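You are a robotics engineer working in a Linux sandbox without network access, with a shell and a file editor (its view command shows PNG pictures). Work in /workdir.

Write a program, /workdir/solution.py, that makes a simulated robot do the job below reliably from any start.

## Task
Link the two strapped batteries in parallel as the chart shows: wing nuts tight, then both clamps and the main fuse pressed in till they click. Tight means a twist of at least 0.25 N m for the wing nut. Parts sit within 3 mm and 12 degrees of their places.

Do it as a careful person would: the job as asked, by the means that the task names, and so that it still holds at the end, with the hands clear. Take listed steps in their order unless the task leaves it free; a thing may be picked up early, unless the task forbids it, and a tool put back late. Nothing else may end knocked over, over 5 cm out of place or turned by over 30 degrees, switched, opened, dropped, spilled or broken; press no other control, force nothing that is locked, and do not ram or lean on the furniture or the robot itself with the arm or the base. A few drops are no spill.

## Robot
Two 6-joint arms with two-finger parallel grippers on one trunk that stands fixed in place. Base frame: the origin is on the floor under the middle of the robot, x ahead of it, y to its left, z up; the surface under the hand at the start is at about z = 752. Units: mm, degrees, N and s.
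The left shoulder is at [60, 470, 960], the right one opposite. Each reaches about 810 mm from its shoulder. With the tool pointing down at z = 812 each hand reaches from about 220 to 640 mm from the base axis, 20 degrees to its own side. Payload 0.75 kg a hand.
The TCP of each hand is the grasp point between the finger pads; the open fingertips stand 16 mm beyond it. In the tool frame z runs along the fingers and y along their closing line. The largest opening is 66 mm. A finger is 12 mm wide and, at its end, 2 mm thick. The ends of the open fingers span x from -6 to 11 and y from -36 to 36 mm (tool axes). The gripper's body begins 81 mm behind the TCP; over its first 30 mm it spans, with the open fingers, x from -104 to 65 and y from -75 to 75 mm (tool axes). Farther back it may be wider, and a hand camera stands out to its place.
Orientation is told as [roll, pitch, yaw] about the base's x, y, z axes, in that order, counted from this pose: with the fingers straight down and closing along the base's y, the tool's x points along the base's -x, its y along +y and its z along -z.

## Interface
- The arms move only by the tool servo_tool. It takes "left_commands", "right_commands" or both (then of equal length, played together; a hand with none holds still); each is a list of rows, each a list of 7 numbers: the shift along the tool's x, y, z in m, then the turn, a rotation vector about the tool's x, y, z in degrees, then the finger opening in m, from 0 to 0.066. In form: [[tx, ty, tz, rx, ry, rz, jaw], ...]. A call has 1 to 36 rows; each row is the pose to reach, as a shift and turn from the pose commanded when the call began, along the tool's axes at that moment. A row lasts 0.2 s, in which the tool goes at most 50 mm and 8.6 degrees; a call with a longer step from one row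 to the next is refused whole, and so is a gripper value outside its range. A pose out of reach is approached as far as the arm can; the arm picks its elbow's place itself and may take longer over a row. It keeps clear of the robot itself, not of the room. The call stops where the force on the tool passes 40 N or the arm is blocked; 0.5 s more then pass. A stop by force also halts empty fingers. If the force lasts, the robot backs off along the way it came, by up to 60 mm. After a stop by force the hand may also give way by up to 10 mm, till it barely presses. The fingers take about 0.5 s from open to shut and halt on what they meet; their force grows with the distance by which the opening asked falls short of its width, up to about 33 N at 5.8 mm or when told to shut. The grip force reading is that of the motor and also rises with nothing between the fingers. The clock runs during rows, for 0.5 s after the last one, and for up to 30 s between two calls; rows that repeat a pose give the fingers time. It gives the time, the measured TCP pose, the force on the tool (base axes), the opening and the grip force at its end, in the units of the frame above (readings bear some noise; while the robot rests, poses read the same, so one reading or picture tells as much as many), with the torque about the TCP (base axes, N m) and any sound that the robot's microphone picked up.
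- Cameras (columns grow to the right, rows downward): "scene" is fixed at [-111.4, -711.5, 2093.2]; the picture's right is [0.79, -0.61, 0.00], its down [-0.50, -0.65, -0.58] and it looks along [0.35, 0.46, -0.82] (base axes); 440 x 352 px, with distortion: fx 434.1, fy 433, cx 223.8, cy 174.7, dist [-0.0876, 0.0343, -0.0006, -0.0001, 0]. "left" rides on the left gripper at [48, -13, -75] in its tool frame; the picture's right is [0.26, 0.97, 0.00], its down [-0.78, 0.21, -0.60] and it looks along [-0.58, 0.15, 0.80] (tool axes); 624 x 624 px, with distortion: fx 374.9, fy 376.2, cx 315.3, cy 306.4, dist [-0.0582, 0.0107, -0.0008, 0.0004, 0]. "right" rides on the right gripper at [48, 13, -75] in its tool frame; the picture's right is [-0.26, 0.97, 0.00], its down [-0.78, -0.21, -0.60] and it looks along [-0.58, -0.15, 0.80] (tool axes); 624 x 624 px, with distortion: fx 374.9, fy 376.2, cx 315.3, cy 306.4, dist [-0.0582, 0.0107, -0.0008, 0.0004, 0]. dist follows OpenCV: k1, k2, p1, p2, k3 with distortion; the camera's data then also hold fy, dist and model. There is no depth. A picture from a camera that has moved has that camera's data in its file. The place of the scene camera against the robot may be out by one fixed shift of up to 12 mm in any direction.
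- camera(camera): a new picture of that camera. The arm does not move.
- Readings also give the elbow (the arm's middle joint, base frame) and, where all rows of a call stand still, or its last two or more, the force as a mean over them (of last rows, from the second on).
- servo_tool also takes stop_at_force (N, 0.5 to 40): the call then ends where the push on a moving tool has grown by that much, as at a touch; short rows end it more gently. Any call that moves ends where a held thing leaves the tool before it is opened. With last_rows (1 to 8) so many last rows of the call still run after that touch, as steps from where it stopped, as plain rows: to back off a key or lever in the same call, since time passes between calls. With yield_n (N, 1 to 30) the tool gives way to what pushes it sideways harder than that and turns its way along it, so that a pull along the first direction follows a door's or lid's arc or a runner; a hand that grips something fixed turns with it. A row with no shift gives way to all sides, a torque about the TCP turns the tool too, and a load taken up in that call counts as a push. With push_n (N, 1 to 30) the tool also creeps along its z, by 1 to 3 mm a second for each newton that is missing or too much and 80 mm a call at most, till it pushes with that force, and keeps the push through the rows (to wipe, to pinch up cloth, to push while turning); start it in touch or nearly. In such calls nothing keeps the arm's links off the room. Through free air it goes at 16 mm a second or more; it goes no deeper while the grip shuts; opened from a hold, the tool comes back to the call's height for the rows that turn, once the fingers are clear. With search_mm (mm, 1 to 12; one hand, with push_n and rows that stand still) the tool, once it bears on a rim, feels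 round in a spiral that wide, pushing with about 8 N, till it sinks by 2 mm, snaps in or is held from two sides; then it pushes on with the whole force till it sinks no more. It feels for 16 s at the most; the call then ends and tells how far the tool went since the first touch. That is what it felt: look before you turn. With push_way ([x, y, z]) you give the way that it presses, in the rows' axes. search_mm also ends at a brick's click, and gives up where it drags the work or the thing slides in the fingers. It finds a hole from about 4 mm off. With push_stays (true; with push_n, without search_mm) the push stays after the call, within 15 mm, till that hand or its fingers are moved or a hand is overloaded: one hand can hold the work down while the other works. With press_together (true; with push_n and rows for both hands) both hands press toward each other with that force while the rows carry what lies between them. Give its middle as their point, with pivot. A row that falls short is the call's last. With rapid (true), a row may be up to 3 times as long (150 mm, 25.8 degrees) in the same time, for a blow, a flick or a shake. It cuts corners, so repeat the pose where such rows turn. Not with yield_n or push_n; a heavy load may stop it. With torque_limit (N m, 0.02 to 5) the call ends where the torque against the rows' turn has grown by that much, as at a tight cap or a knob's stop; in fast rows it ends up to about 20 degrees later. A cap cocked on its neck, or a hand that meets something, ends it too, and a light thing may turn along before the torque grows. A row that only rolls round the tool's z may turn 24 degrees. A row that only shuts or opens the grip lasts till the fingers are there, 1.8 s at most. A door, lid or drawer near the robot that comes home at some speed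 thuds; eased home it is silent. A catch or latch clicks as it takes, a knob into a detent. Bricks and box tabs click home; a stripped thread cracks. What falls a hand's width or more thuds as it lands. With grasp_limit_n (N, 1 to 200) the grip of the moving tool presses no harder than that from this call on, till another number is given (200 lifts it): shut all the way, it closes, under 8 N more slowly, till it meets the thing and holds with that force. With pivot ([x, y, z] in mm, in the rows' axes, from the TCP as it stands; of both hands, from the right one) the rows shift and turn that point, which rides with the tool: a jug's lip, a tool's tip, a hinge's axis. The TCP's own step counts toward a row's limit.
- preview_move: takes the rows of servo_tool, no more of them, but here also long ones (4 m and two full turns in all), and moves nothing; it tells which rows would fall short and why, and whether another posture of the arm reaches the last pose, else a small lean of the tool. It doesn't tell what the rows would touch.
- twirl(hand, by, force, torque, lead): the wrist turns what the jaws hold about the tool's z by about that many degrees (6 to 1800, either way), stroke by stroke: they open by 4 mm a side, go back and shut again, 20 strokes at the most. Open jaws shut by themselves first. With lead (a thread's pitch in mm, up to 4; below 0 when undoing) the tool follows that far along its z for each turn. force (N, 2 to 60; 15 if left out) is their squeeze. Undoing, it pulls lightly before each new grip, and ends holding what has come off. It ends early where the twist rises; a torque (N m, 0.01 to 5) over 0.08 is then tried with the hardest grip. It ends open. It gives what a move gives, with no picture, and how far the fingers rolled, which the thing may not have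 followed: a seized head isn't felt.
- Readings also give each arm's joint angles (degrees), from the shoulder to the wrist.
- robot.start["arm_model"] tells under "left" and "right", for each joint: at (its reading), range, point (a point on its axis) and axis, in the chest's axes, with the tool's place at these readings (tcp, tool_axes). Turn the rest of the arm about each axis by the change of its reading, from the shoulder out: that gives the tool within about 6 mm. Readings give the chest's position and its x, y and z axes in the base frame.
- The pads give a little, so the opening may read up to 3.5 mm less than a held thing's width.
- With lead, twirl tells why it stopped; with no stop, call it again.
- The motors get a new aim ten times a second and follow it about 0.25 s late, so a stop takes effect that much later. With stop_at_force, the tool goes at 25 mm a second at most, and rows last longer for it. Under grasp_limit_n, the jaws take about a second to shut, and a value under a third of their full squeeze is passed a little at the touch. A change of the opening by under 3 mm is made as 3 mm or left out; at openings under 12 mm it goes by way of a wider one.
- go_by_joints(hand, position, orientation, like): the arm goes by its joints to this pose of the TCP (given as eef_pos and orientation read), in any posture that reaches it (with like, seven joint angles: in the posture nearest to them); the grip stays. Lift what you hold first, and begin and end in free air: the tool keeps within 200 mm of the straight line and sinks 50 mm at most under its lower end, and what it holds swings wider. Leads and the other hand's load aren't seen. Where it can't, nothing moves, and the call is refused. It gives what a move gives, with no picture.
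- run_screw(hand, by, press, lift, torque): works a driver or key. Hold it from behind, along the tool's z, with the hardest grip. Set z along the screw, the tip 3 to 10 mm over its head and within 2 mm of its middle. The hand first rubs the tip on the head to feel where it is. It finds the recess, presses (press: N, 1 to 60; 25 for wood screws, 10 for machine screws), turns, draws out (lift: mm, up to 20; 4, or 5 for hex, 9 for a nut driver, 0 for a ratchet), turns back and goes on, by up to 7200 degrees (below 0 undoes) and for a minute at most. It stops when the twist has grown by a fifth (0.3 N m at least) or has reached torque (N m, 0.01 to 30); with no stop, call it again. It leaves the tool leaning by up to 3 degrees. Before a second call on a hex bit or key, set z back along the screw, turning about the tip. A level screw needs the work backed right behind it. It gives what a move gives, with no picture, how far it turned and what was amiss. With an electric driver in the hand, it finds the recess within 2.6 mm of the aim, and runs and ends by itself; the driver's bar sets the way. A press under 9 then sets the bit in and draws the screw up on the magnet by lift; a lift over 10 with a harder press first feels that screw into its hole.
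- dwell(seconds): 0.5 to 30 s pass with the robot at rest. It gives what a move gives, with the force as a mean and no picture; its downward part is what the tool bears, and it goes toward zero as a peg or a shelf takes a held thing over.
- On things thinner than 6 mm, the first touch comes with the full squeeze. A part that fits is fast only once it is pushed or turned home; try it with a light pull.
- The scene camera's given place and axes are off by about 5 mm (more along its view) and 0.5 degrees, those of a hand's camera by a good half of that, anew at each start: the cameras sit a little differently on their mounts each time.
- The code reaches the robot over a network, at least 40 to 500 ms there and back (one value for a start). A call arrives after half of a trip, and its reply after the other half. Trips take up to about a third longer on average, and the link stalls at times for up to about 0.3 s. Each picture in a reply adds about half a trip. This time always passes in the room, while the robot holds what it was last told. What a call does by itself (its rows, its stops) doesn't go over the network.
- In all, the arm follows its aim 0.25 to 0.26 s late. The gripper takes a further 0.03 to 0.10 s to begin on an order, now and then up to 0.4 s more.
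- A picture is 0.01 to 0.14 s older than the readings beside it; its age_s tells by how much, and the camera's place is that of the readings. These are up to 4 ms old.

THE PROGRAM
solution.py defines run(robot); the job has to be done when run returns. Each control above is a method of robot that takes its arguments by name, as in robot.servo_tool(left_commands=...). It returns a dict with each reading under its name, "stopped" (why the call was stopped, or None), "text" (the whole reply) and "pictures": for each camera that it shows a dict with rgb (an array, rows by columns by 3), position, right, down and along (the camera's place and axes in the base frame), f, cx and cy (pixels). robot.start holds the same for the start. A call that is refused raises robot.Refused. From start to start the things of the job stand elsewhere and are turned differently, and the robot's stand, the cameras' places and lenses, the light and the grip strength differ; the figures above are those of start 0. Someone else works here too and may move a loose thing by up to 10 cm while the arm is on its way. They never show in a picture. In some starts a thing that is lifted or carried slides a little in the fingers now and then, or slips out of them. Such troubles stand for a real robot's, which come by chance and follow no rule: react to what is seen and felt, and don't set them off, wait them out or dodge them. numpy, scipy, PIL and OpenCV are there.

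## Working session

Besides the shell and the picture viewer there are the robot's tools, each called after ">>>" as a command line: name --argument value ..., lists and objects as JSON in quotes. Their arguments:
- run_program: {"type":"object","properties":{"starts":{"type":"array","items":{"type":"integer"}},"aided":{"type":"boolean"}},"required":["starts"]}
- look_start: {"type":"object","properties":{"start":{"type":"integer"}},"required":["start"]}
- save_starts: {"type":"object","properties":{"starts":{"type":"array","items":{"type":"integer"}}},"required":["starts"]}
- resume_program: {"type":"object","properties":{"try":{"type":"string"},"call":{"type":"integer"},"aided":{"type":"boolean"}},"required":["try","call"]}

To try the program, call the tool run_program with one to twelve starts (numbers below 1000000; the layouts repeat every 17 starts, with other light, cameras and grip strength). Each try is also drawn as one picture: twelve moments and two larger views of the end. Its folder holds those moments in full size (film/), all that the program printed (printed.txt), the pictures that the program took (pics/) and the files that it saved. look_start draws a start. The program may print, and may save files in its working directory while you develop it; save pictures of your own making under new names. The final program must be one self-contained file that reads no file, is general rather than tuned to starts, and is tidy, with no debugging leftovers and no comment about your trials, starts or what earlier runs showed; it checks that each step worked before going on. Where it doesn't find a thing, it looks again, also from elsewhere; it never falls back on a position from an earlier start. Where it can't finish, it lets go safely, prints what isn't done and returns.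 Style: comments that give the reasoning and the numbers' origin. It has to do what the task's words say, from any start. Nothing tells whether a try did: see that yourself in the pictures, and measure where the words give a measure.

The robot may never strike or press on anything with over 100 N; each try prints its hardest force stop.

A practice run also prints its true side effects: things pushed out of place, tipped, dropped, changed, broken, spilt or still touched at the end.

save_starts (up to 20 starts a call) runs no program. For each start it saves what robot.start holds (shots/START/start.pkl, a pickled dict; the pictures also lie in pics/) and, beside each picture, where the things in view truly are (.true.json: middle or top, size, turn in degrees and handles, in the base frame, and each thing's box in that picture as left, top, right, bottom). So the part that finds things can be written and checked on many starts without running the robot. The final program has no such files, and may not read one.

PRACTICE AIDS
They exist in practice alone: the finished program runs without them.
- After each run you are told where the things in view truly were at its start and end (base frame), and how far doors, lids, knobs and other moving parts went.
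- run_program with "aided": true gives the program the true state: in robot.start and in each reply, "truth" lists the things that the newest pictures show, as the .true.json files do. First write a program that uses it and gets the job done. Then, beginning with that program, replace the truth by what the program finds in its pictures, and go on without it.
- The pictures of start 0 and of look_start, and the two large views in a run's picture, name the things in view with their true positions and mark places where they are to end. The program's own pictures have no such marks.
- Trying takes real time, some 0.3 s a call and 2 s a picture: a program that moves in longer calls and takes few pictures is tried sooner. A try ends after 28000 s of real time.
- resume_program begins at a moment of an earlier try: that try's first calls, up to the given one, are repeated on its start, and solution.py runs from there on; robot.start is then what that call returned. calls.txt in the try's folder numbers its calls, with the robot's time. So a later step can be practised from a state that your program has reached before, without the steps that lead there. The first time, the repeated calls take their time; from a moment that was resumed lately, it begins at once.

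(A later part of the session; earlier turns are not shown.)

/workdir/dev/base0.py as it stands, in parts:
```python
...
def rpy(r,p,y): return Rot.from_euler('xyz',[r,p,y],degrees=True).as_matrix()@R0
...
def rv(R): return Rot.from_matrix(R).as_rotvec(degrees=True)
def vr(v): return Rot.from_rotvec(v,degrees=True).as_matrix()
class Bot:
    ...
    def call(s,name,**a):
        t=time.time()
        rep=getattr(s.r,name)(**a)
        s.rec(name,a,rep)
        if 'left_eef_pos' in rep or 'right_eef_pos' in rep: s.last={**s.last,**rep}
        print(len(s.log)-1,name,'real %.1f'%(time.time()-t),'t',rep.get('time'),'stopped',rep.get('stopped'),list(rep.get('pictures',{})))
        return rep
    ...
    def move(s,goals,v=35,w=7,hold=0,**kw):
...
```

View /workdir/view/a.png

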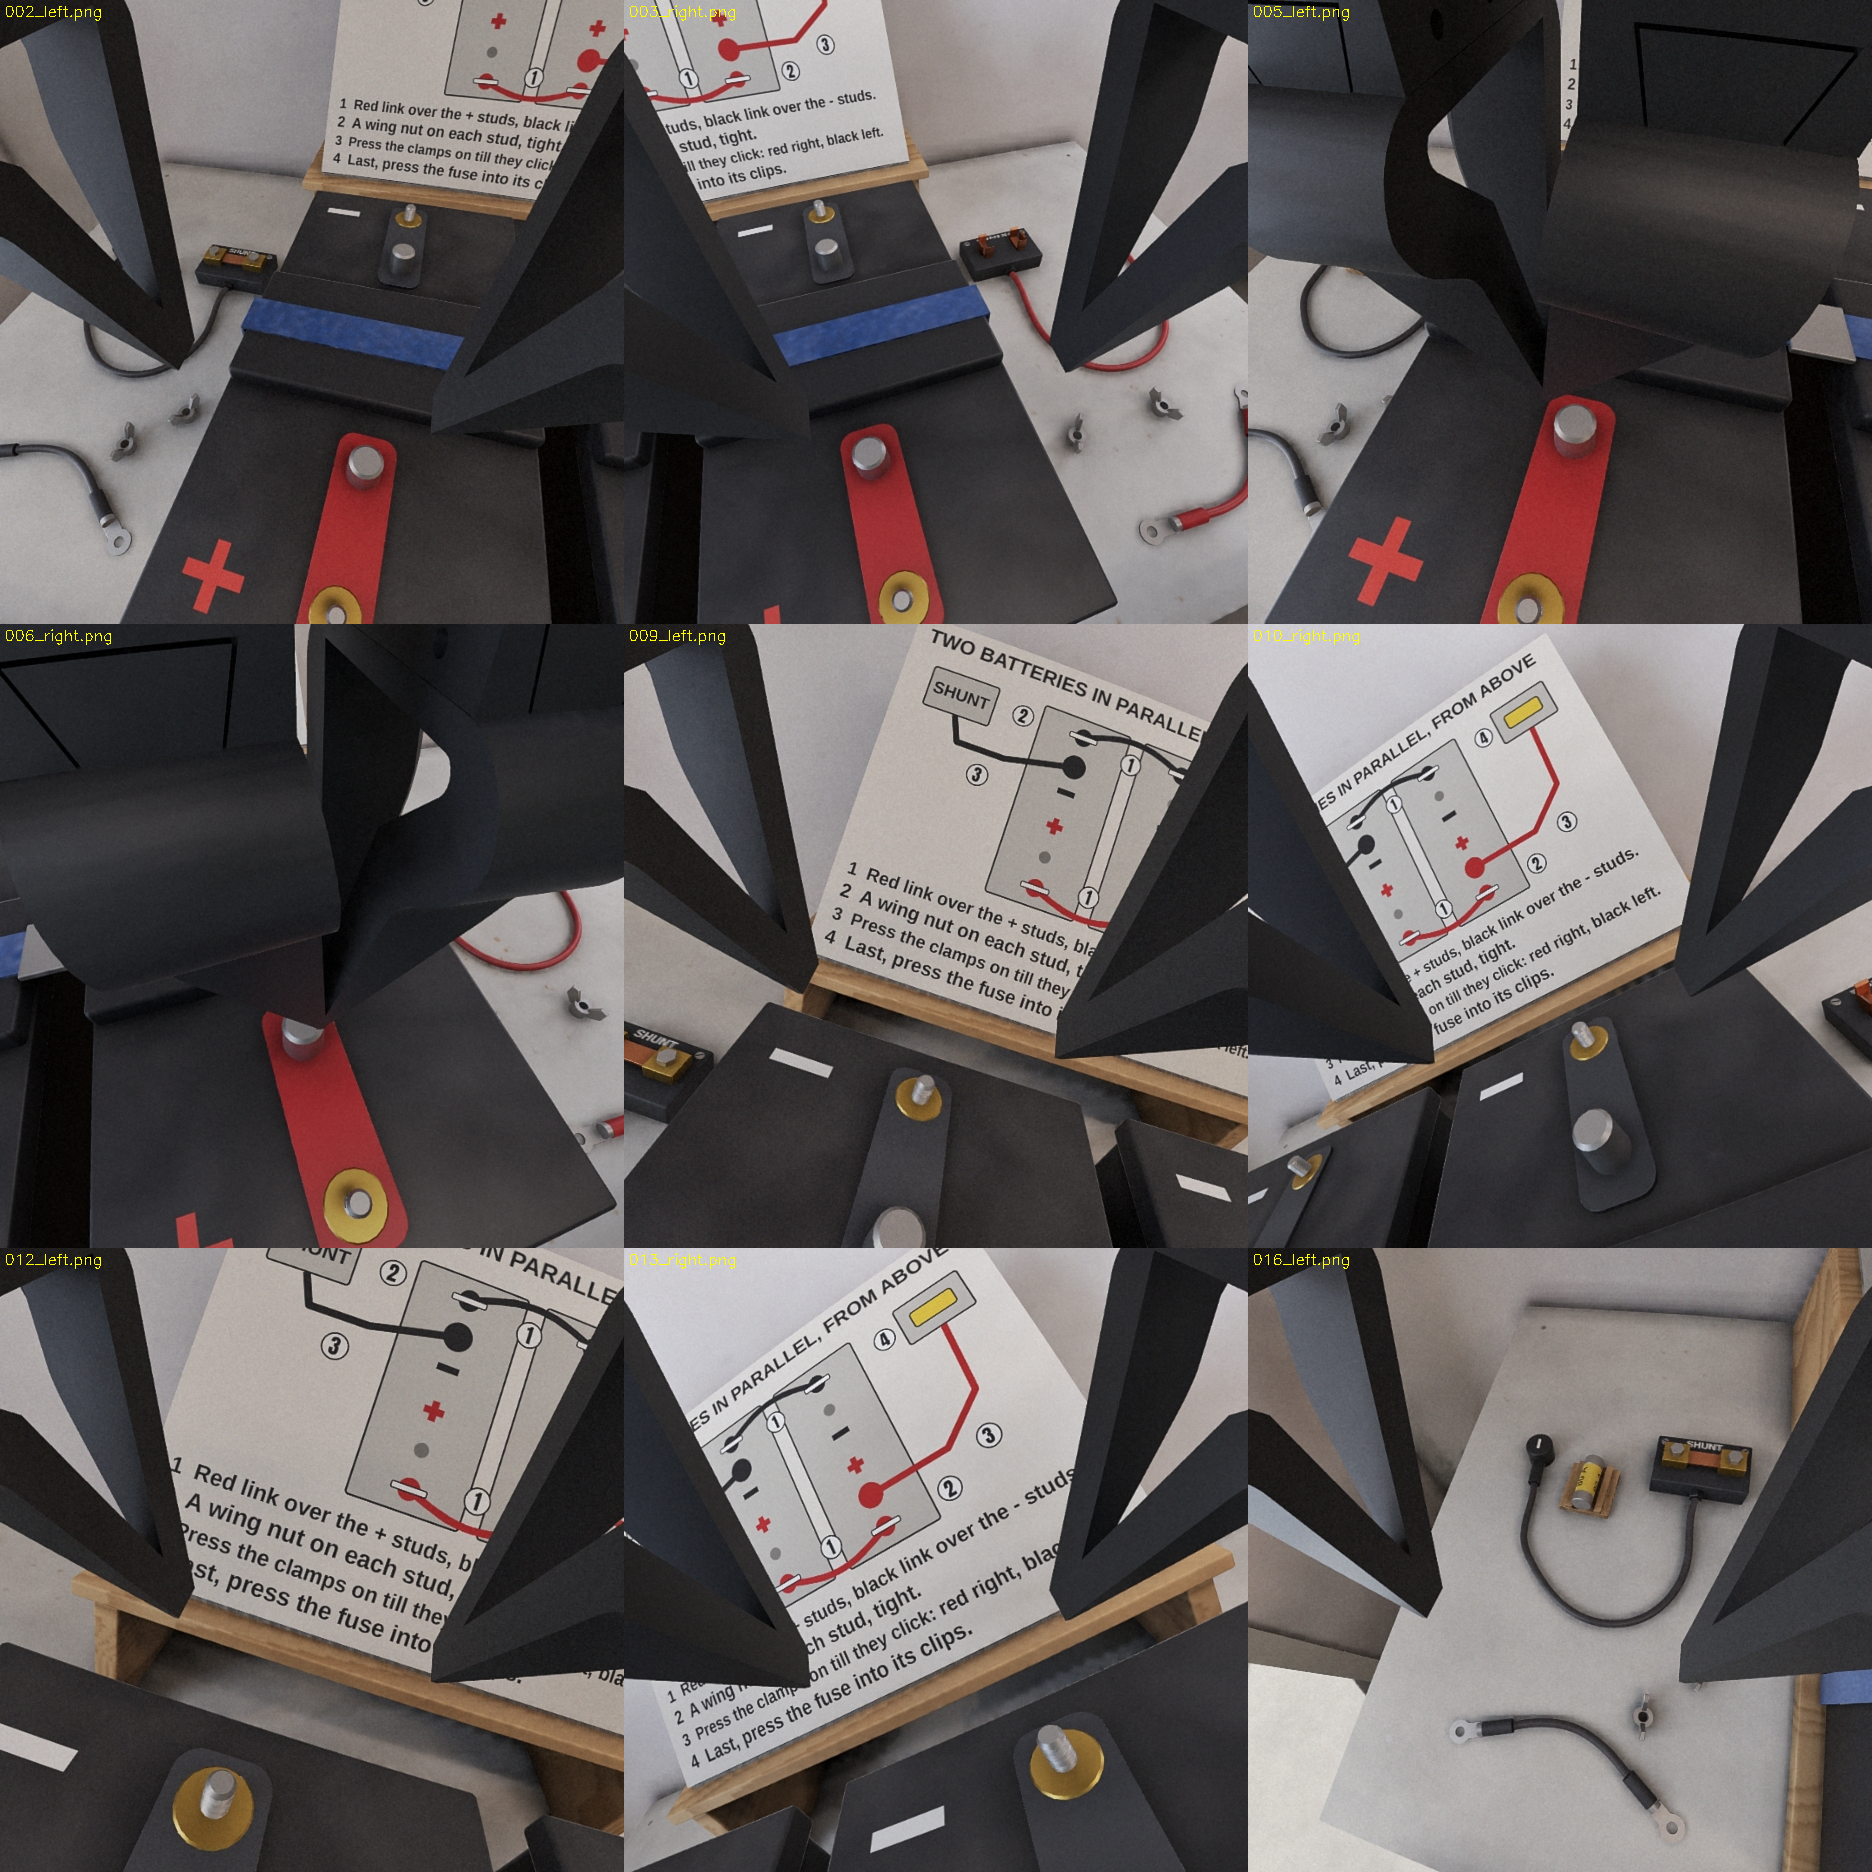

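View /workdir/view/b.png

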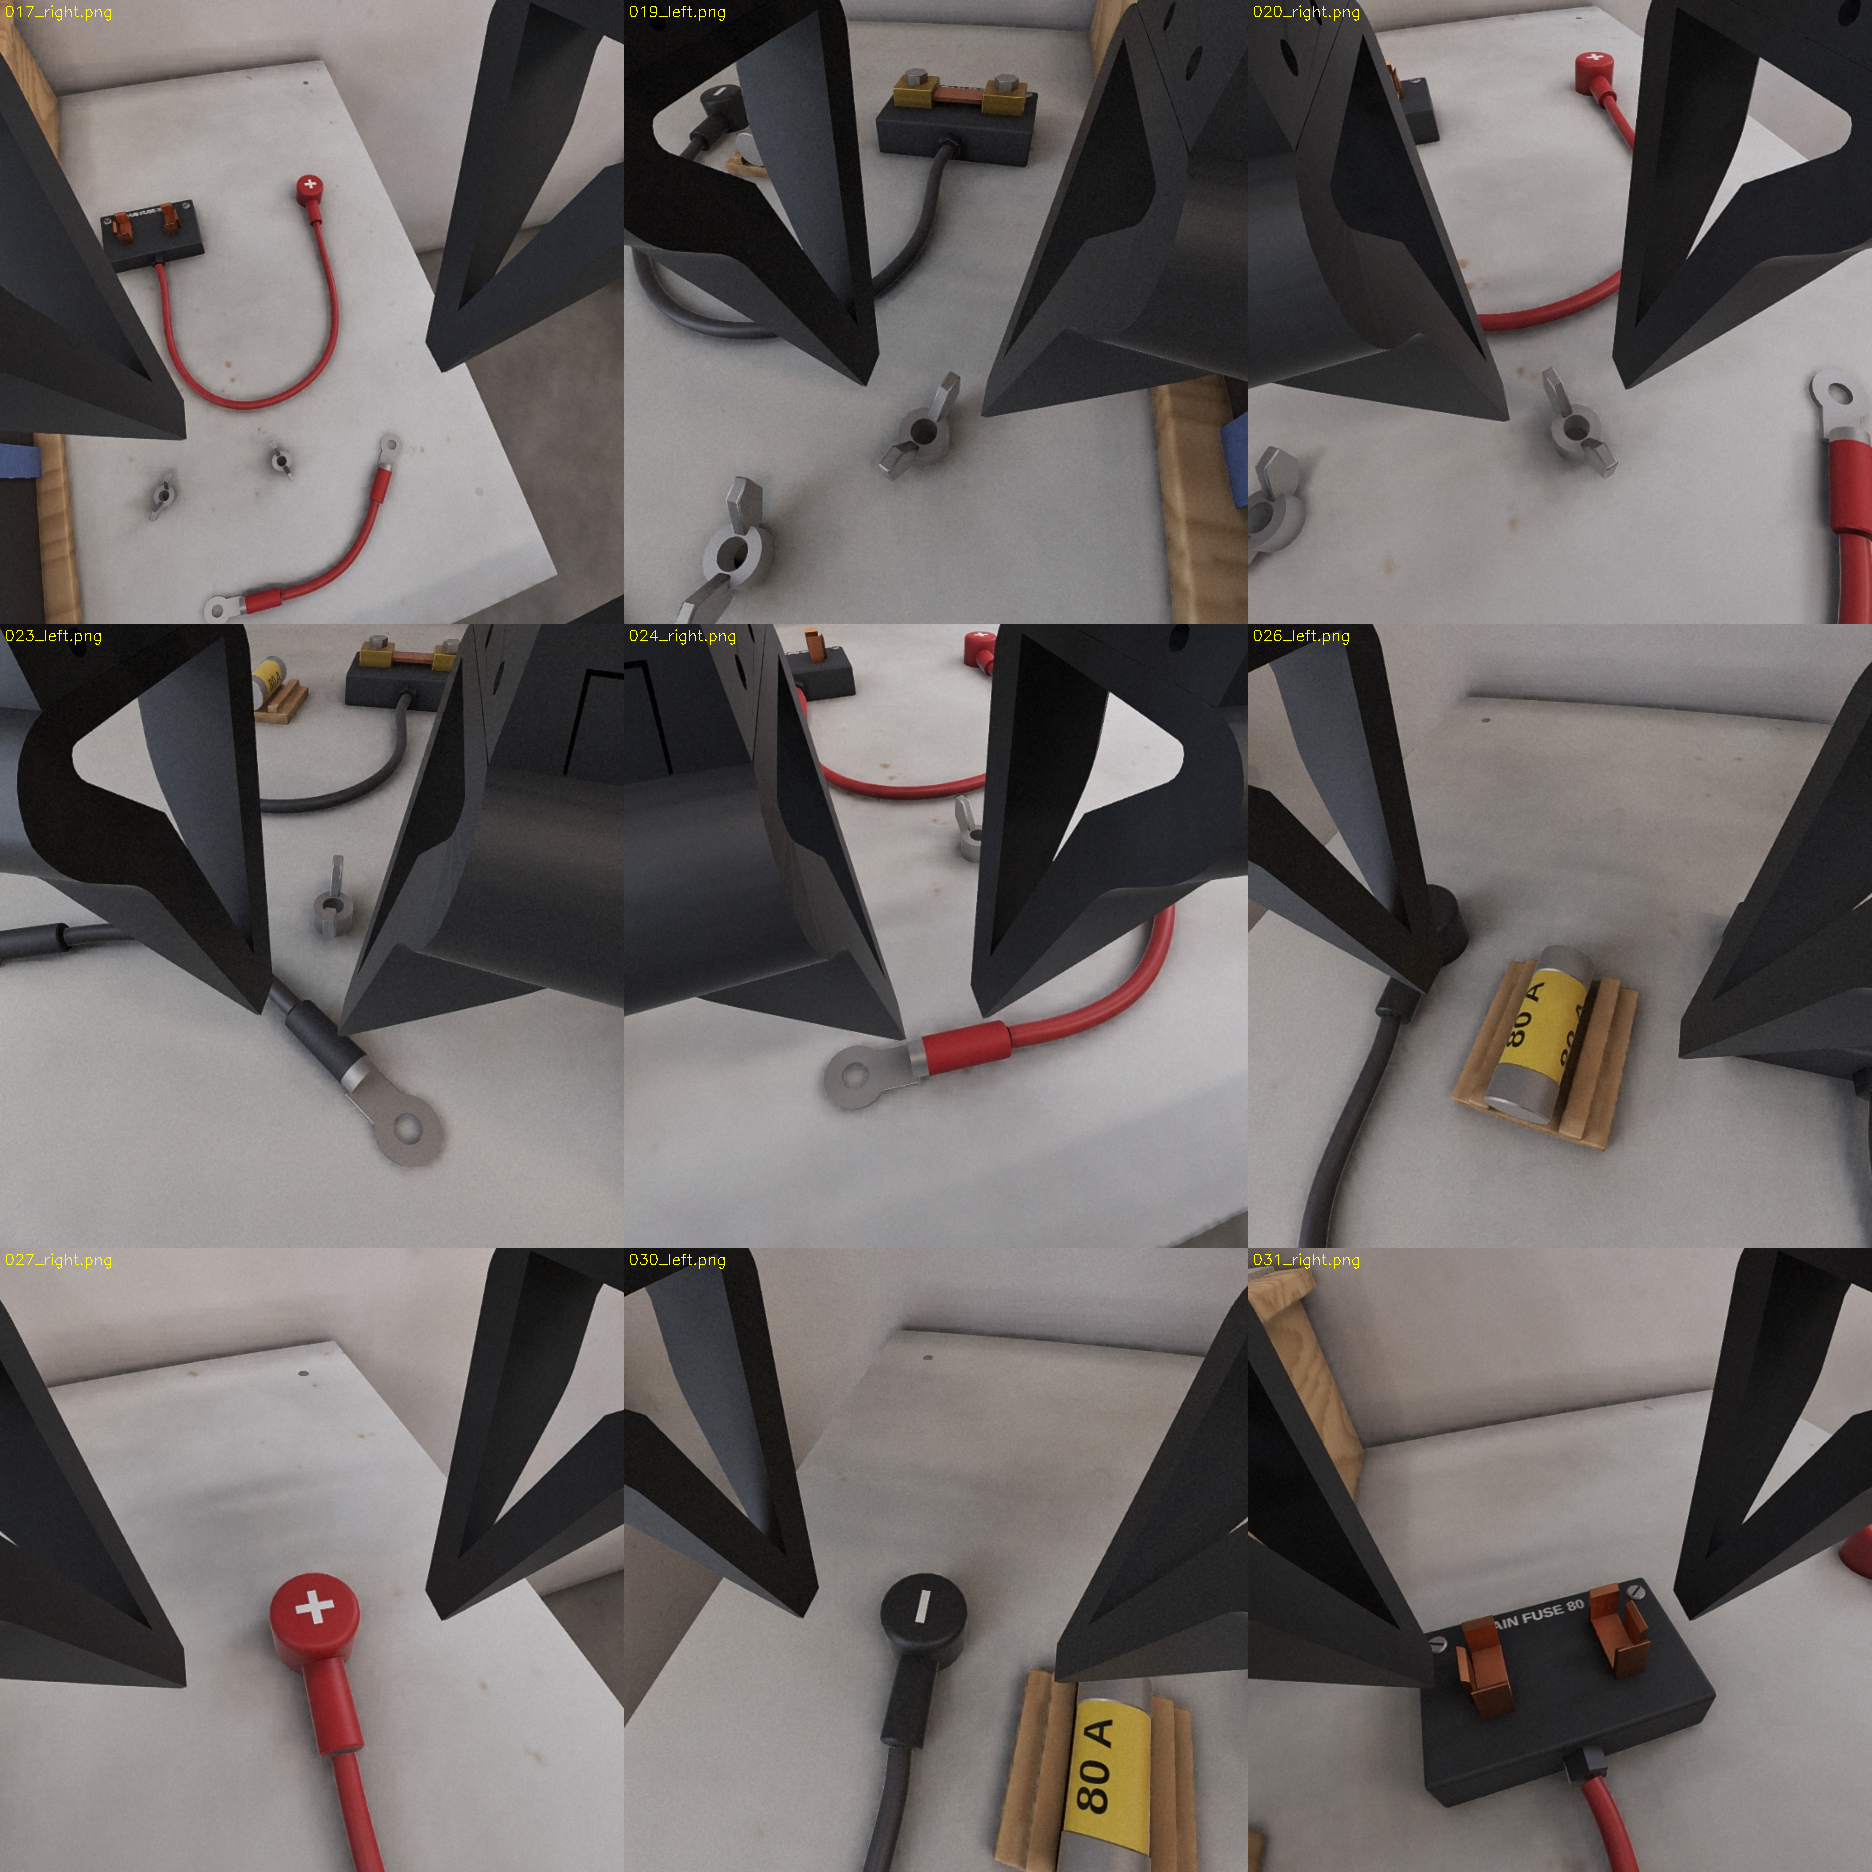

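```bash
cd /workdir; cat > dev/cam0.py <<'E'
import json,numpy as np,cv2
def load(path):
    c=json.load(open(path[:-4]+'.json')); c['bgr']=cv2.imread(path)
    c['K']=np.array([[c['f'],0,c['cx']],[0,c['fy'],c['cy']],[0,0,1]]); c['D']=np.array(c['dist'],float)
    c['R']=np.array([c['right'],c['down'],c['along']]).T; c['p']=np.array(c['position']); return c
def ray(c,uv):
    x=cv2.undistortPoints(np.array([[uv]],float),c['K'],c['D'])[0,0]; d=c['R']@np.array([*x,1]); return d/np.linalg.norm(d)
def tri(obs):
    A=np.zeros((3,3));b=np.zeros(3)
    for c,uv in obs:
        d=ray(c,uv);M=np.eye(3)-np.outer(d,d);A+=M;b+=M@c['p']
    X=np.linalg.solve(A,b)
    return X,[round(float(np.linalg.norm(np.cross(X-c['p'],ray(c,uv)))),1) for c,uv in obs]
E
python3 - <<'E'
import sys; sys.path.insert(0,'dev')
from cam0 import *
P='runs/004_start0/pics/'
c={k:load(P+k+'.png') for k in['000_left','000_right','002_left','005_left','009_left','012_left','003_right','006_right','010_right','013_right']}
r=lambda u,v:(623-u,623-v)
F={'L far washer':[('000_left',(212,351)),('002_left',r(408,219)),('009_left',r(294,474)),('012_left',r(212,559))],
'L far stud':[('002_left',r(410,208)),('009_left',r(301,458)),('012_left',r(222,533))],
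'L far post':[('000_left',(218,316)),('002_left',r(402,251)),('009_left',r(275,603))],
'L near post':[('000_left',(246,159)),('002_left',r(365,463)),('005_left',r(327,423))],
'L near stud':[('000_left',(265,65)),('002_left',r(336,615)),('005_left',r(279,609))],
'L plus':[('000_left',(344,88)),('002_left',r(213,576)),('005_left',r(138,560))],
'L minus':[('000_left',(263,357)),('002_left',r(344,212)),('009_left',r(177,438))],
'R far washer':[('000_right',(424,409)),('003_right',r(197,215)),('010_right',r(341,418)),('013_right',r(443,517))],
'R far stud':[('003_right',r(194,204)),('010_right',r(332,403)),('013_right',r(425,486))],
'R far post':[('000_right',(418,379)),('003_right',r(202,248)),('010_right',r(344,506))],
'R near post':[('000_right',(386,220)),('003_right',r(244,453)),('006_right',r(302,407))],
'R near stud':[('000_right',(364,121)),('003_right',r(278,600)),('006_right',r(360,579))],
}
for k,o in F.items():
    X,e=tri([(c[a],uv) for a,uv in o]); print(k,X.round(1),e)
E
```

```text
L far washer [560.3 159.1 906.2] [13.2, 3.4, 6.5, 10.7]
L far stud [562.8 163.8 919.1] [7.1, 2.4, 6.2]
L far post [503.1 156.7 914.1] [9.2, 5.2, 6.5]
L near post [318.6 162.9 985.9] [3.2, 3.5, 0.3]
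L near stud [273.9 162.1 935.5] [5.1, 1.3, 3.9]
L plus [274.  213.4 933. ] [3.9, 1.4, 2.6]
L minus [551.7 213.2 911.1] [10.7, 1.3, 12.0]
R far washer [563.9 -24.8 910.3] [7.7, 5.0, 4.2, 8.9]
R far stud [568.6 -26.6 918.4] [7.0, 1.7, 5.7]
R far post [511.  -22.2 916.3] [2.6, 2.2, 4.6]
R near post [339.5 -29.5 937.9] [1.7, 0.9, 0.8]
R near stud [279.9 -32.7 934.1] [1.8, 0.4, 1.7]
```

```bash
cd /workdir; cat > dev/kin0.py <<'E'
import numpy as np
from scipy.spatial.transform import Rotation as Rot
SG={'left':-1.,'right':1.}
def Rx(a): c,s=np.cos(a),np.sin(a); return np.array([[1,0,0],[0,c,-s],[0,s,c]])
def Ry(a): c,s=np.cos(a),np.sin(a); return np.array([[c,0,s],[0,1,0],[-s,0,c]])
def Rz(a): c,s=np.cos(a),np.sin(a); return np.array([[c,-s,0],[s,c,0],[0,0,1]])
def shoulder(h): return np.array([60,-470*SG[h],960.])
def fk(h,q,full=False):
    s=SG[h]; q=np.radians(q); p=shoulder(h); P=[p,p]
    R=Rz(s*q[0]); A=[s*R[:,2],R[:,1]]
    R=R@Ry(q[1]); p=p+R@[60,0,300]; P.append(p); A.append(R[:,1])
    R=R@Ry(q[2]); p=p+R@[0,0,300]; P+=[p,p,p]; A.append(s*R[:,2])
    R=R@Rz(s*q[3]); A.append(R[:,1]); R=R@Ry(q[4]); A.append(s*R[:,2]); R=R@Rz(s*q[5]); p=p+R@[0,0,199.7]
    return (p,R,np.array(P),np.array(A)) if full else (p,R)
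def ik(h,p,R):
    s=SG[h]; w=p-R[:,2]*199.7-shoulder(h); d=np.linalg.norm(w); L=np.hypot(60,300); off=np.arctan2(60,300)
    if d>L+300: return None
    a1=np.arctan2(w[1],w[0]); e=np.arccos((d*d-L*L-9e4)/(600*L))
    a2=np.arctan2(np.hypot(w[0],w[1]),w[2])-np.arctan2(300*np.sin(e),L+300*np.cos(e))-off; a3=e+off
    M=(Rz(a1)@Ry(a2+a3)).T@R
    return np.degrees([s*a1,a2,a3,s*np.arctan2(M[1,2],M[0,2]),np.arccos(M[2,2]),s*np.arctan2(M[2,1],-M[2,0])])
def q6(q): return np.array(q)[[0,1,3,4,5,6]]
E
python3 - <<'E'
import sys,pickle; sys.path.insert(0,'dev')
from kin0 import *; from base0 import *
L=pickle.load(open('runs/004_start0/log.pkl','rb'))
for n,a,r in L[:12]:
    if 'left_eef_pos' in r:
        for h in SG:
            q=q6(r[h+'_joint angles']); p,R=fk(h,q); Rr=rpy(*r[h+'_orientation'])
            print(h,(p-r[h+'_eef_pos']).round(1),rv(R@Rr.T).round(2),(ik(h,np.array(r[h+'_eef_pos']),Rr)-q).round(2))
E
cat > solution.py <<'E'
import sys; sys.path.insert(0,'/workdir/dev')
from base0 import *
from kin0 import *
def ok(h,p,R):
    q=ik(h,p,R)
    return q is not None and 30<q[2]<150 and q[1]<65 and 25<q[4]<120 and abs(q[5])<160 and abs(q[3])<100
def run(robot):
    b=Bot(robot); rng=np.random.default_rng(1)
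    def sample(h,lo,hi):
        while True:
            p=rng.uniform(lo,hi); R=rpy(rng.uniform(-25,25),rng.uniform(-20,35),0)@Rz(np.radians(rng.uniform(-70,70)))
            p0,Rc=b.cmd[h]; w=rv(Rc.T@R)
            if all(ok(h,p0+(p-p0)*t,Rc@vr(w*t)) for t in np.linspace(.1,1,10)): return p,R
    b.move({'right':([300,-400,1080],rpy(0,0,0))})
    for k in range(16):
        b.move({'left':sample('left',[230,40,1020],[520,260,1120]),'right':sample('right',[280,-520,880 if 1<k<14 else 1060],[560,-360,1000 if 1<k<14 else 1100])},hold=2)
        b.call('camera',camera='left'); b.call('camera',camera='right')
    b.move({'left':([330,450,1080],rpy(0,0,0)),'right':([300,-200,1080],rpy(0,0,0))})
    for k in range(16):
        b.move({'right':sample('right',[230,-150,1020],[520,70,1120]),'left':sample('left',[280,460,880 if 1<k else 1060],[560,600,1000 if 1<k else 1100])},hold=2)
        b.call('camera',camera='left'); b.call('camera',camera='right')
E
```

```text
left [ 0.3 -0.3 -0.1] [0.01 0.08 0.01] [ 0.04 -0.13  0.15 -0.06 -0.08  0.02]
right [-0.1  0.2 -0.2] [-0.1   0.06  0.02] [-0.02 -0.15  0.21 -0.01 -0.18  0.  ]
left [ 0.5 -0.2  0.3] [-0.04 -0.04  0.01] [ 0.03 -0.07  0.14  0.   -0.01  0.02]
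right [0.  0.4 0.2] [ 0.04 -0.    0.01] [-0.01 -0.06  0.13 -0.02 -0.04 -0.  ]
left [ 0.2 -0.6  0.5] [-0.05 -0.03 -0.07] [-0.03 -0.05  0.16 -0.01 -0.06  0.04]
right [0.2 0.8 0.2] [0.07 0.04 0.01] [-0.   -0.21  0.39 -0.07 -0.15  0.  ]
left [-0.  -0.4 -0.6] [ 0.02  0.15 -0.05] [-0.01 -0.12  0.12 -0.09 -0.13  0.06]
right [ 0.5  0.3 -0.6] [0.01 0.04 0.11] [ 0.06 -0.14  0.12 -0.18  0.    0.25]
left [ 0.2  0.2 -0.8] [ 0.05  0.06 -0.07] [ 0.04 -0.08  0.02 -0.05 -0.01  0.13]
right [-0.1  0.1 -0.5] [-0.09  0.09  0.01] [-0.01 -0.09  0.13  0.   -0.16  0.01]
```

>>> run_program --starts '[0]'

```text
start 0: the program ran to its end; ended at 112 s after 98 calls; force stops 0; side effects: none; picture: runs/005_start0/film.png
truly, at the start (base frame, mm): red ring lug middle [266.0, -259.0, 746.0], turned -95.0 degrees; red ring lug middle [331.0, -409.0, 746.0], turned 141.0 degrees; black ring lug middle [315.0, 541.0, 746.0], turned -69.0 degrees; black ring lug middle [296.0, 379.0, 746.0], turned 55.0 degrees; wing nut middle [365.0, -215.0, 751.0], turned -33.0 degrees; wing nut middle [363.0, -319.0, 751.0], turned 14.0 degrees; red push-on clamp middle [630.0, -429.0, 752.0], turned 174.0 degrees; wing nut middle [411.0, 356.0, 751.0], turned -22.0 degrees; wing nut middle [363.0, 401.0, 751.0], turned 5.0 degrees; black push-on clamp middle [607.0, 566.0, 752.0], turned 5.0 degrees; main fuse middle [583.0, 501.0, 759.0], turned -3.0 degrees; red link middle [275.0, -344.0, 745.0]
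truly, at the end (base frame, mm): red ring lug middle [331.0, -409.0, 746.0], turned 141.0 degrees; black ring lug middle [315.0, 541.0, 746.0], turned -69.0 degrees; black ring lug middle [296.0, 379.0, 746.0], turned 55.0 degrees; wing nut middle [365.0, -215.0, 751.0], turned -33.0 degrees; wing nut middle [363.0, -319.0, 751.0], turned 14.0 degrees; red push-on clamp middle [630.0, -429.0, 752.0], turned 174.0 degrees; wing nut middle [411.0, 356.0, 751.0], turned -22.0 degrees; wing nut middle [363.0, 401.0, 751.0], turned 5.0 degrees; black push-on clamp middle [607.0, 566.0, 752.0], turned 5.0 degrees; main fuse middle [583.0, 501.0, 759.0], turned -3.0 degrees; black link middle [331.0, 457.0, 745.0]; black feed middle [497.0, 467.0, 745.0]; fuse rest middle [583.0, 499.0, 746.0], turned -3.0 degrees; red link middle [275.0, -344.0, 745.0]; red feed middle [491.0, -332.0, 745.0]
md [338.1 538.6 973.3] err [-0.6 -0.5 -4.5] rot [-1.1  0.5  0. ] F [2.1, 0.3, -0.5] w 65.9 g 0.0 q [0.3, 6.1, 0.0, 107.2, -20.4, 94.8, 48.9]
82 camera real 1.3 t None stopped None ['left']
83 camera real 1.0 t None stopped None ['right']
84 servo_tool real 5.5 t 98.9 stopped None []
    right cmd [ 254.4  -81.2 1045.5] err [-3.1 -2.   1.1] rot [-0.2 -0.  -0.2] F [-1.9, -4.1, -1.0] w 65.9 g 0.0 q [61.1, 6.7, 0.0, 85.1, 5.8, 77.6, 2.6]
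    left cmd [383.7 505.8 966. ] err [-1.8 -4.1 -2.7] rot [-0.5  0.3 -0. ] F [-2.9, -0.9, -0.6] w 65.9 g 0.0 q [-9.6, 9.0, 0.0, 99.8, 6.4, 90.9, -14.6]
85 camera real 1.2 t None stopped None ['left']
86 camera real 1.0 t None stopped None ['right']
87 servo_tool real 2.6 t 101.9 stopped None []
    right cmd [ 270.   -56.7 1073.5] err [-1.7 -0.3  2. ] rot [ 0.2 -0.3  0.4] F [-5.2, -6.3, -3.1] w 65.9 g 0.1 q [59.3, 30.8, 0.0, 43.1, 10.2, 114.9, 61.9]
    left cmd [395.8 556.2 919.5] err [-2.8 -3.4 -1.9] rot [-1.5  0.1 -0.2] F [-4.3, -0.4, 0.3] w 65.9 g 0.1 q [-9.7, 15.3, 0.0, 100.2, -7.3, 83.8, 42.5]
88 camera real 1.0 t None stopped None ['left']
89 camera real 1.1 t None stopped None ['right']
90 servo_tool real 2.9 t 104.8 stopped None []
    right cmd [ 324.7   57.8 1116.6] err [ 1.7 -2.5  1.8] rot [-0.3 -0.  -0.2] F [-2.5, -7.5, -4.3] w 65.9 g 0.1 q [64.5, 32.8, 0.0, 35.4, -4.2, 82.4, 105.8]
    left cmd [541.9 586.3 965.8] err [ 0.2 -0.3 -6. ] rot [-1.2  0.6  0.7] F [-8.7, 0.5, -1.8] w 65.9 g 0.0 q [-9.3, 46.6, 0.0, 39.0, -11.4, 112.9, -23.6]
91 camera real 1.1 t None stopped None ['left']
92 camera real 0.9 t None stopped None ['right']
93 servo_tool real 2.1 t 107.6 stopped None []
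    right cmd [ 280.9 -134.4 1027.4] err [ 1.9  2.2 -3.9] rot [-0.3  0.2 -0.3] F [0.4, 2.5, -0.4] w 65.9 g 0.0 q [67.0, 18.0, 0.0, 76.7, -21.7, 100.2, 115.7]
    left cmd [425. 478. 943.] err [-0.4 -1.5 -6.8] rot [-1.1  0.9 -0.2] F [4.5, 0.3, 0.5] w 65.9 g 0.1 q [-0.4, 10.6, 0.0, 100.8, -1.1, 76.7, 40.6]
94 camera real 0.9 t None stopped None ['left']
95 camera real 1.1 t None stopped None ['right']
96 servo_tool real 4.0 t 111.8 stopped None []
    right cmd [ 298.6 -142.3 1097. ] err [-1.9 -1.6 -5.7] rot [-0.4  0.6 -0.1] F [-0.4, 0.8, -2.1] w 65.9 g 0.1 q [49.5, -5.5, 0.0, 93.5, 9.7, 71.0, -0.4]
    left cmd [377.3 471.6 958. ] err [ 2.6 -3.2 -3.8] rot [-0.7  0.4  0.2] F [3.6, -0.4, -0.5] w 65.9 g 0.0 q [-3.8, 3.8, 0.0, 107.1, 6.6, 81.0, -61.7]
97 camera real 1.3 t None stopped None ['left']
98 camera real 1.0 t None stopped None ['right']
```

```bash
cd /workdir; cat > dev/sfm.py <<'E'
import sys,glob,pickle; sys.path.insert(0,'/workdir/dev')
from cam0 import *; from kin0 import *; from base0 import rpy,rv,vr
from scipy.optimize import least_squares
from scipy.sparse import lil_matrix
run=sys.argv[1]
L=pickle.load(open(run+'/log.pkl','rb')); V=[]
for k,(n,a,r) in enumerate(L):
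    if 'left_eef_pos' in r: last=r
    for h in('left','right'):
        if h in r['pictures']:
            c=r['pictures'][h]; V.append(dict(h=h,k=k,img=cv2.imread(f'{run}/im_{k:03d}_{h}.png'),p=c['position'],R=Rot.from_matrix(np.array([c['right'],c['down'],c['along']]).T).as_matrix(),read=last))
K=np.array([[374.9,0,315.3],[0,376.2,306.4],[0,0,1]]);D=np.array([-0.0582,0.0107,-0.0008,0.0004,0])
mask={}
for h in('left','right'):
    S=np.array([cv2.GaussianBlur(v['img'][...,1],(0,0),1.5) for v in V if v['h']==h]); m=(np.percentile(S,90,axis=0)<105).astype(np.uint8)
    m=cv2.morphologyEx(m,cv2.MORPH_OPEN,np.ones((5,5))); cv2.imwrite(f'view/mask_{h}.png',np.percentile(S,92,axis=0))
    mask[h]=255*(1-cv2.dilate(m,np.ones((13,13))))
sift=cv2.SIFT_create(contrastThreshold=0.012)
for v in V:
    g=cv2.cvtColor(v['img'],cv2.COLOR_BGR2GRAY); kp,d=sift.detectAndCompute(g,mask[v['h']])
    v['uv']=np.array([k.pt for k in kp])-0.25; v['d']=d; v['x']=cv2.undistortPoints(v['uv'][:,None],K,D)[:,0]
    v['ray']=np.c_[v['x'],np.ones(len(kp))]@v['R'].T; v['ray']/=np.linalg.norm(v['ray'],axis=1)[:,None]
bf=cv2.BFMatcher(); par={}
def find(a):
    while par.setdefault(a,a)!=a: a=par[a]
    return a
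for i,a in enumerate(V):
    for j in range(i):
        b=V[j]; M=[m for m,n in bf.knnMatch(a['d'],b['d'],k=2) if m.distance<0.72*n.distance]
        if len(M)<12: continue
        ia=np.array([m.queryIdx for m in M]); ib=np.array([m.trainIdx for m in M])
        t=b['p']-a['p']; n=np.cross(a['ray'][ia],b['ray'][ib]); e=abs(n@t)/np.linalg.norm(n,axis=1).clip(1e-9)
        g=e<45; ia,ib=ia[g],ib[g]
        if len(ia)<12: continue
        E,inl=cv2.findEssentialMat(a['x'][ia],b['x'][ib],np.eye(3),cv2.RANSAC,0.999,0.8/375)
        if inl is None or inl.sum()<12: continue
        for x,y in zip(ia[inl[:,0]>0],ib[inl[:,0]>0]): par[find((i,x))]=find((j,y))
T={}
for a in list(par): T.setdefault(find(a),[]).append(a)
T=[t for t in T.values() if len(t)>=3 and len({i for i,_ in t})==len(t)]
X=[];O=[]
for t in T:
    A=np.zeros((3,3));B=np.zeros(3)
    for i,x in t:
        d=V[i]['ray'][x];M=np.eye(3)-np.outer(d,d);A+=M;B+=M@V[i]['p']
    if np.linalg.eigvalsh(A)[0]<0.01: continue
    x0=np.linalg.solve(A,B)
    if all((x0-V[i]['p'])@V[i]['ray'][x]>70 for i,x in t) and np.linalg.norm(x0-[500,0,800])<1000:
        O+=[(i,len(X),*V[i]['x'][x]) for i,x in t]; X.append(x0)
O=np.array(O);X=np.array(X);print(len(V),len(X),len(O)); print(np.bincount(O[:,0].astype(int),minlength=len(V)))
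for v in V:
    for k in('img','d','ray','x','uv'): v.pop(k)
pickle.dump((V,X,O),open(run+'/sfm.pkl','wb'))
E
time python3 dev/sfm.py runs/005_start0
cat > dev/ba.py <<'E'
import sys,pickle; sys.path.insert(0,'/workdir/dev')
from kin0 import *; from base0 import rpy,rv,vr
import scipy.sparse as sp, scipy.sparse.linalg as sl
run=sys.argv[1]
V,X,O=pickle.load(open(run+'/sfm.pkl','rb')); ci=O[:,0].astype(int);pi=O[:,1].astype(int);x=O[:,2:]
P=np.array([v['p'] for v in V]);R=np.array([v['R'] for v in V]);P0,R00=P.copy(),R.copy();n=len(V)
def skew(a): z=0*a[:,0]; return np.stack([np.stack([z,-a[:,2],a[:,1]],1),np.stack([a[:,2],z,-a[:,0]],1),np.stack([-a[:,1],a[:,0],z],1)],1)
for it in range(60):
    d=X[pi]-P[ci];c=np.einsum('nji,nj->ni',R[ci],d);c[:,2]=c[:,2].clip(30);r=375*(c[:,:2]/c[:,2:]-x);e=np.linalg.norm(r,axis=1)
    s=max(0.5,20*0.85**it);w=1/np.sqrt(1+(e/s)**2)/0.4
    Jp=np.zeros((len(c),2,3));Jp[:,0,0]=Jp[:,1,1]=1/c[:,2];Jp[:,:,2]=-c[:,:2]/c[:,2:]**2;Jp=375*Jp@R[ci].transpose(0,2,1)*w[:,None,None]
    J=np.concatenate([-Jp,Jp@skew(d)*np.pi/180,Jp],2);cols=np.concatenate([ci[:,None]*6+np.arange(6),6*n+pi[:,None]*3+np.arange(3)],1)
    A=sp.coo_matrix((J.ravel(),(np.repeat(np.arange(2*len(c)),9),np.repeat(cols[:,None],2,1).ravel())),shape=(2*len(c),6*n+3*len(X))).tocsr()
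    pr=np.c_[P-P0,[rv(a@b.T) for a,b in zip(R,R00)]].ravel();W=np.tile([1/8**2]*3+[1/4**2]*3,n)
    H=A.T@A+sp.diags(np.r_[W,np.full(3*len(X),1e-4)]);g=A.T@(r*w[:,None]).ravel()+np.r_[W*pr,np.zeros(3*len(X))]
    dx=-sl.spsolve(H.tocsc(),g);dc=dx[:6*n].reshape(n,6);P+=dc[:,:3];R=np.array([vr(a)@b for a,b in zip(dc[:,3:],R)]);X+=dx[6*n:].reshape(-1,3)
print('med',np.median(e),(e<1.5).mean())
good=np.bincount(ci[e<1.5],minlength=n)
for i,v in enumerate(V): v['P']=P[i];v['Rt']=R[i];v['n']=good[i]
pickle.dump((V,X,O[e<1.5]),open(run+'/ba.pkl','wb'))
for h in SG:
  for v in V[::3]:
    if v['h']==h: print(h,v['k'],v['n'],v['p'].round(),(v['P']-v['p']).round(1),rv(v['Rt']@v['R'].T).round(1))
E
time python3 dev/ba.py runs/005_start0
```

```text
66 976 4875
[217 168 109  10  35   1  52   1 280  16 123   2 269  18 121   0  27  24
  59   1 117   5  83  13  28   3 173   4  34   1  82  60  55 104   4 133
   3  58 129 268  12  59   5 257 100  60   2 237  10  91   4 183   6 236
   4  21  13 167   4 137   0 142   5  15   6 209]
med 0.22159631820361034 0.9037948717948718
left 0 198 [ 250.  180. 1215.] [ 2.4 -2.1 -2.4] [ 2.5 -1.9  2.6]
left 9 39 [ 218.  209. 1132.] [ 0.2 -3.9 -3. ] [ 3.  -1.1  0.7]
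left 18 250 [ 376.   90. 1132.] [ 1.5 -3.5 -4.8] [ 2.6 -0.9  1.4]
left 27 46 [ 258.  141. 1127.] [-0.1 -4.5  0.2] [ 2.1 -2.9  1.9]
left 36 18 [ 256.   94. 1157.] [ 0.7 -4.6 -4.8] [ 3.2 -1.8  1.5]
left 45 75 [ 227.   79. 1096.] [ 4.2 -0.2 -1.2] [ 1.7 -2.7  1.5]
left 55 3 [ 342.  443. 1142.] [ 2.6  0.8 -0.8] [ 0.4 -3.9 -7.2]
left 64 3 [329. 468. 996.] [ 1.1 -2.3  3.8] [5.2 2.5 2.2]
left 73 10 [416. 495. 997.] [-9.5  8.2  5.9] [1.2 1.4 2.2]
left 82 4 [ 345.  470. 1026.] [ 22.6  31.2 -50.2] [  0.6  11.6 -12.2]
left 91 0 [ 521.  572. 1046.] [0. 0. 0.] [0. 0. 0.]
right 4 9 [ 306. -392. 1131.] [0.6 2.  6.9] [-0.6 -1.3 -1.6]
right 13 16 [ 327. -521. 1064.] [-1.8 -4.8 -6.5] [-1.  -0.6 -1.5]
right 22 0 [ 264. -454.  979.] [0. 0. 0.] [0. 0. 0.]
right 31 5 [ 386. -451.  969.] [-1.8 -0.5 -8.2] [-1.4 -1.3 -1. ]
right 40 4 [ 265. -446. 1034.] [-21.8  -9.3   2.2] [-1.  -5.   2.4]
right 49 95 [ 309. -518. 1129.] [2.9 1.3 6.6] [-0.7  0.7 -1.7]
right 59 256 [ 281. -138. 1148.] [ 0.3  2.9 -0.6] [ 0.5 -1.8 -1.5]
right 68 53 [ 243.  -30. 1136.] [ 2.   1.2 -0.9] [-0.3 -0.6 -1.9]
right 77 169 [ 237.  -98. 1118.] [-1.8  4.7 -0.3] [-0.6 -0.6 -1.9]
right 86 154 [ 215. -132. 1112.] [-1.3  4.6  1.3] [-0.1 -0.2 -1.8]
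right 95 14 [ 247.  -63. 1068.] [ 1.  -5.5  4.6] [ 0.9 -1.9 -1.4][ WARN:0@1.031] global loadsave.cpp:1063 imwrite_ Unsupported depth image for selected encoder is fallbacked to CV_8U.

real	0m37.180s
user	0m50.637s
sys	0m0.852s

real	0m42.607s
user	0m41.478s
sys	0m1.314s
```

```bash
cd /workdir; cat > dev/fit1.py <<'E'
import sys,pickle; sys.path.insert(0,'/workdir/dev')
from kin0 import *; from base0 import rpy,rv,vr
from scipy.optimize import least_squares
V,X,O=pickle.load(open(sys.argv[1]+'/ba.pkl','rb'))
V=[v for v in V if v['n']>45]
for v in V:
    h=v['h'];r=v['read'];p=np.array(r[h+'_eef_pos']);R=rpy(*r[h+'_orientation']);v['q']=ik(h,p,R);v['mp']=R.T@(v['p']-p);v['mR']=R.T@v['R']
    _,_,P,A=fk(h,v['q'],True)
    ms=[(1,(P[1]+P[2])/2,.8),(2,(P[2]+P[3])/2,.9),(5,P[3]+R[:,2]*70+R[:,0]*8,.9)]
    v['tau']=np.array([sum(np.cross(c-P[j],[0,0,-9.81*m])@A[j] for k,c,m in ms if k>=j)/1000 for j in range(6)])
print({h:sum(v['h']==h for v in V) for h in SG})
def res(z,use,show=False):
    out=[];G=vr(z[3:6])
    for v in V:
        y=z[7:25] if v['h']=='left' else z[25:43]
        dq=y[:6]+y[6:12]*v['tau']
        p,R=fk(v['h'],v['q']+dq);pc=p+R@(v['mp']+y[12:15]);Rc=R@vr(y[15:18])@v['mR']
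        c=np.array([400,50,950]);Pt=G@(v['P']-c)*(1+z[6]/100)+c+z[:3]
        e=np.r_[Pt-pc,rv(G@v['Rt']@Rc.T)];out+=list(e*[1,1,1,5,5,5])
        if show: print(v['h'],v['k'],v['n'],v['q'].round(),e.round(2),v['tau'].round(2))
    s=np.r_[[30]*3,[10]*3,5,np.tile(np.r_[[3]*6,np.array([.3,.3,.3,2,2,2])*use+1e-6,[2]*3,[.3]*3],2)]
    return np.r_[out,z/s*0.5]
for use in(0,1):
    s=least_squares(res,np.zeros(43),args=(use,),loss='soft_l1');z=s.x
    print(use,np.sqrt((s.fun[:6*len(V)].reshape(-1,6)**2).mean(0))/[1,1,1,5,5,5]);print(z[:7].round(2));print(z[7:25].round(2));print(z[25:].round(2))
np.set_printoptions(linewidth=200,suppress=True);res(z,1,True)
pickle.dump(z,open(sys.argv[1]+'/z.pkl','wb'))
E
python3 dev/fit1.py runs/005_start0
```

```text
{'left': 13, 'right': 16}
0 [0.80650806 0.44256898 0.92008498 0.07827267 0.12546868 0.0690324 ]
[ 2.46  3.78 -4.88  0.19  0.03 -0.32  0.03]
[ 0.57  0.4  -0.46 -3.44  0.92  1.83 -0.    0.    0.    0.    0.    0.
 -2.6   0.73  4.53  0.17  0.12 -0.02]
[ 0.4   0.64 -0.69 -0.68 -0.23  2.52 -0.    0.    0.   -0.   -0.    0.
 -3.1   0.99  3.05 -0.07 -0.1  -0.  ]
1 [0.78490346 0.4081557  0.89698233 0.06993314 0.10724871 0.07157759]
[ 2.12  3.84 -5.24  0.15  0.05 -0.3  -0.  ]
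[ 0.58  0.33 -0.17 -3.41  0.94  1.86 -0.    0.01 -0.06  0.63  0.48  0.52
 -2.5   0.73  4.94  0.18  0.13 -0.02]
[ 0.45  0.5  -1.42 -0.7  -0.25  2.55 -0.    0.02  0.2  -0.14 -0.28 -0.07
 -3.25  0.94  2.94 -0.07 -0.09 -0.  ]
left 0 198 [ 49.   4.  70.  -0. 108.  49.] [-0.27  0.22 -0.04 -0.01  0.   -0.02] [ 0.    5.48  3.75 -0.05 -0.06  0.  ]
right 0 152 [ 62.  26.  49.   0. 107.  61.] [-0.29  0.09 -0.27 -0.07 -0.01 -0.01] [ 0.    7.74  3.78 -0.06 -0.05  0.  ]
left 3 107 [ 44.  13.  80. -18. 100.  54.] [ 0.43 -0.13 -0.33  0.09 -0.01 -0.08] [ 0.    6.51  3.79  0.13 -0.17  0.02]
left 12 255 [ 59.  -2.  89. -15. 101.  15.] [ 0.15  0.55 -0.15 -0.09  0.01  0.  ] [ 0.    4.84  3.82  0.14 -0.14  0.02]
left 15 116 [ 62.  11.  72. -22. 112.  61.] [ 0.1  -0.07  0.08  0.05  0.03  0.09] [ 0.    6.27  3.75  0.15 -0.17  0.03]
left 18 250 [41. 22. 63. 16. 75. 50.] [-0.13 -0.1  -0.03 -0.17 -0.    0.01] [ 0.    7.75  4.12 -0.21  0.16 -0.03]
left 21 108 [ 32.  13.  68.   9. 100.  52.] [-2.83  0.57 -0.88 -0.04 -0.31 -0.24] [ 0.    6.64  3.87 -0.14 -0.05 -0.01]
left 27 46 [ 60.  21.  65.  -8. 109.  -7.] [ 0.28  0.04  0.17 -0.17  0.04 -0.03] [ 0.    7.3   3.74  0.08 -0.23  0.01]
left 30 105 [ 34.  -3.  89.  15. 103.  53.] [-0.4  -0.62 -1.73  0.13 -0.05 -0.09] [ 0.    4.72  3.82 -0.21 -0.13 -0.  ]
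left 33 77 [ 51.  34.  48. -27. 102.  77.] [ 0.37 -1.16 -0.06  0.03 -0.03  0.12] [ 0.    8.59  3.87  0.21 -0.04  0.01]
left 39 148 [ 50.  -2.  92.  -2. 107.  33.] [ 0.48 -0.43 -0.28  0.06  0.1   0.  ] [ 0.    4.8   3.74 -0.02 -0.23  0.01]
left 45 75 [63. 10. 83. -7. 89. 97.] [ 0.12  0.61  0.25 -0.04  0.19  0.03] [ 0.    6.36  3.95  0.01 -0.02  0.  ]
right 46 52 [-11.  -1.  88.   6. 108. -74.] [-0.01 -0.43  0.94 -0.03  0.01  0.05] [ 0.    4.92  3.79  0.   -0.18 -0.02]
right 49 95 [-11. -15. 106.  20.  91. -79.] [-0.33 -0.    0.81 -0.02  0.03 -0.  ] [ 0.    3.5   3.94 -0.15 -0.03 -0.01]
right 53 116 [ 28.  42.  36.  32. 106.  18.] [ 2.52 -0.27  2.91 -0.01  0.38  0.15] [ 0.    9.06  3.76 -0.32 -0.08 -0.03]
left 58 113 [-21.  -8. 116.  14.  73. -71.] [0.03 0.1  2.03 0.08 0.09 0.12] [ 0.    4.13  3.74 -0.07 -0.04 -0.01]
right 59 256 [ 61.  24.  58. -26. 111.  -1.] [ 0.61 -0.39  0.09  0.07  0.01  0.02] [ 0.    7.5   3.72  0.24 -0.17  0.03]
right 62 50 [39. 22. 54.  7. 86. 56.] [-0.61 -0.48  0.26  0.01 -0.08  0.03] [ 0.    7.68  4.01 -0.13  0.15 -0.02]
right 65 232 [58. 28. 55. 17. 84. 33.] [ 0.27  0.21  0.08 -0.01 -0.04 -0.  ] [ 0.    8.22  4.02 -0.22  0.08 -0.03]
left 67 93 [-12. -18. 133.   9.  53. -83.] [-0.14 -0.2   1.54  0.03  0.08  0.08] [ 0.    2.96  3.7  -0.01  0.11  0.01]
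right 68 53 [60. 19. 64.  4. 92. 86.] [-0.45  0.2  -0.75 -0.06 -0.01 -0.05] [ 0.    7.37  3.99 -0.11  0.04 -0.01]
right 71 216 [63. 20. 64. -3. 88.  7.] [ 0.46  0.23 -0.01  0.09  0.01  0.02] [0.   7.37 3.96 0.02 0.01 0.  ]
right 74 79 [ 49.  17.  62.  30. 109.  -3.] [-0.91  0.42 -0.32 -0.05 -0.08 -0.01] [ 0.    6.84  3.73 -0.27 -0.12 -0.04]
right 77 169 [59. 21. 66. 12. 96.  8.] [ 0.16  0.28 -0.54  0.05 -0.03 -0.  ] [ 0.    7.37  3.86 -0.13 -0.1  -0.01]
right 80 224 [66. 37. 40.  2. 90. 47.] [ 0.49  0.83  0.58  0.03  0.05 -0.02] [ 0.    8.88  3.96 -0.07  0.09 -0.01]
right 86 154 [61.  7. 85.  6. 77.  3.] [-0.09 -0.11 -0.85  0.04  0.03 -0.01] [ 0.    6.04  4.02 -0.06  0.05 -0.01]
right 89 122 [ 59.  31.  43.  10. 115.  62.] [-0.13 -0.12 -0.17 -0.02 -0.03 -0.  ] [ 0.    8.1   3.69 -0.15 -0.12  0.  ]
right 92 130 [ 65.  33.  35.  -4.  82. 106.] [-0.17  0.08  0.04 -0.01  0.09  0.01] [ 0.    8.59  4.01 -0.02  0.32 -0.03]
right 98 199 [50. -6. 94. 10. 71. -0.] [-0.14 -0.12 -0.74  0.03  0.    0.01] [ 0.    4.78  4.13 -0.1   0.15 -0.01]
```

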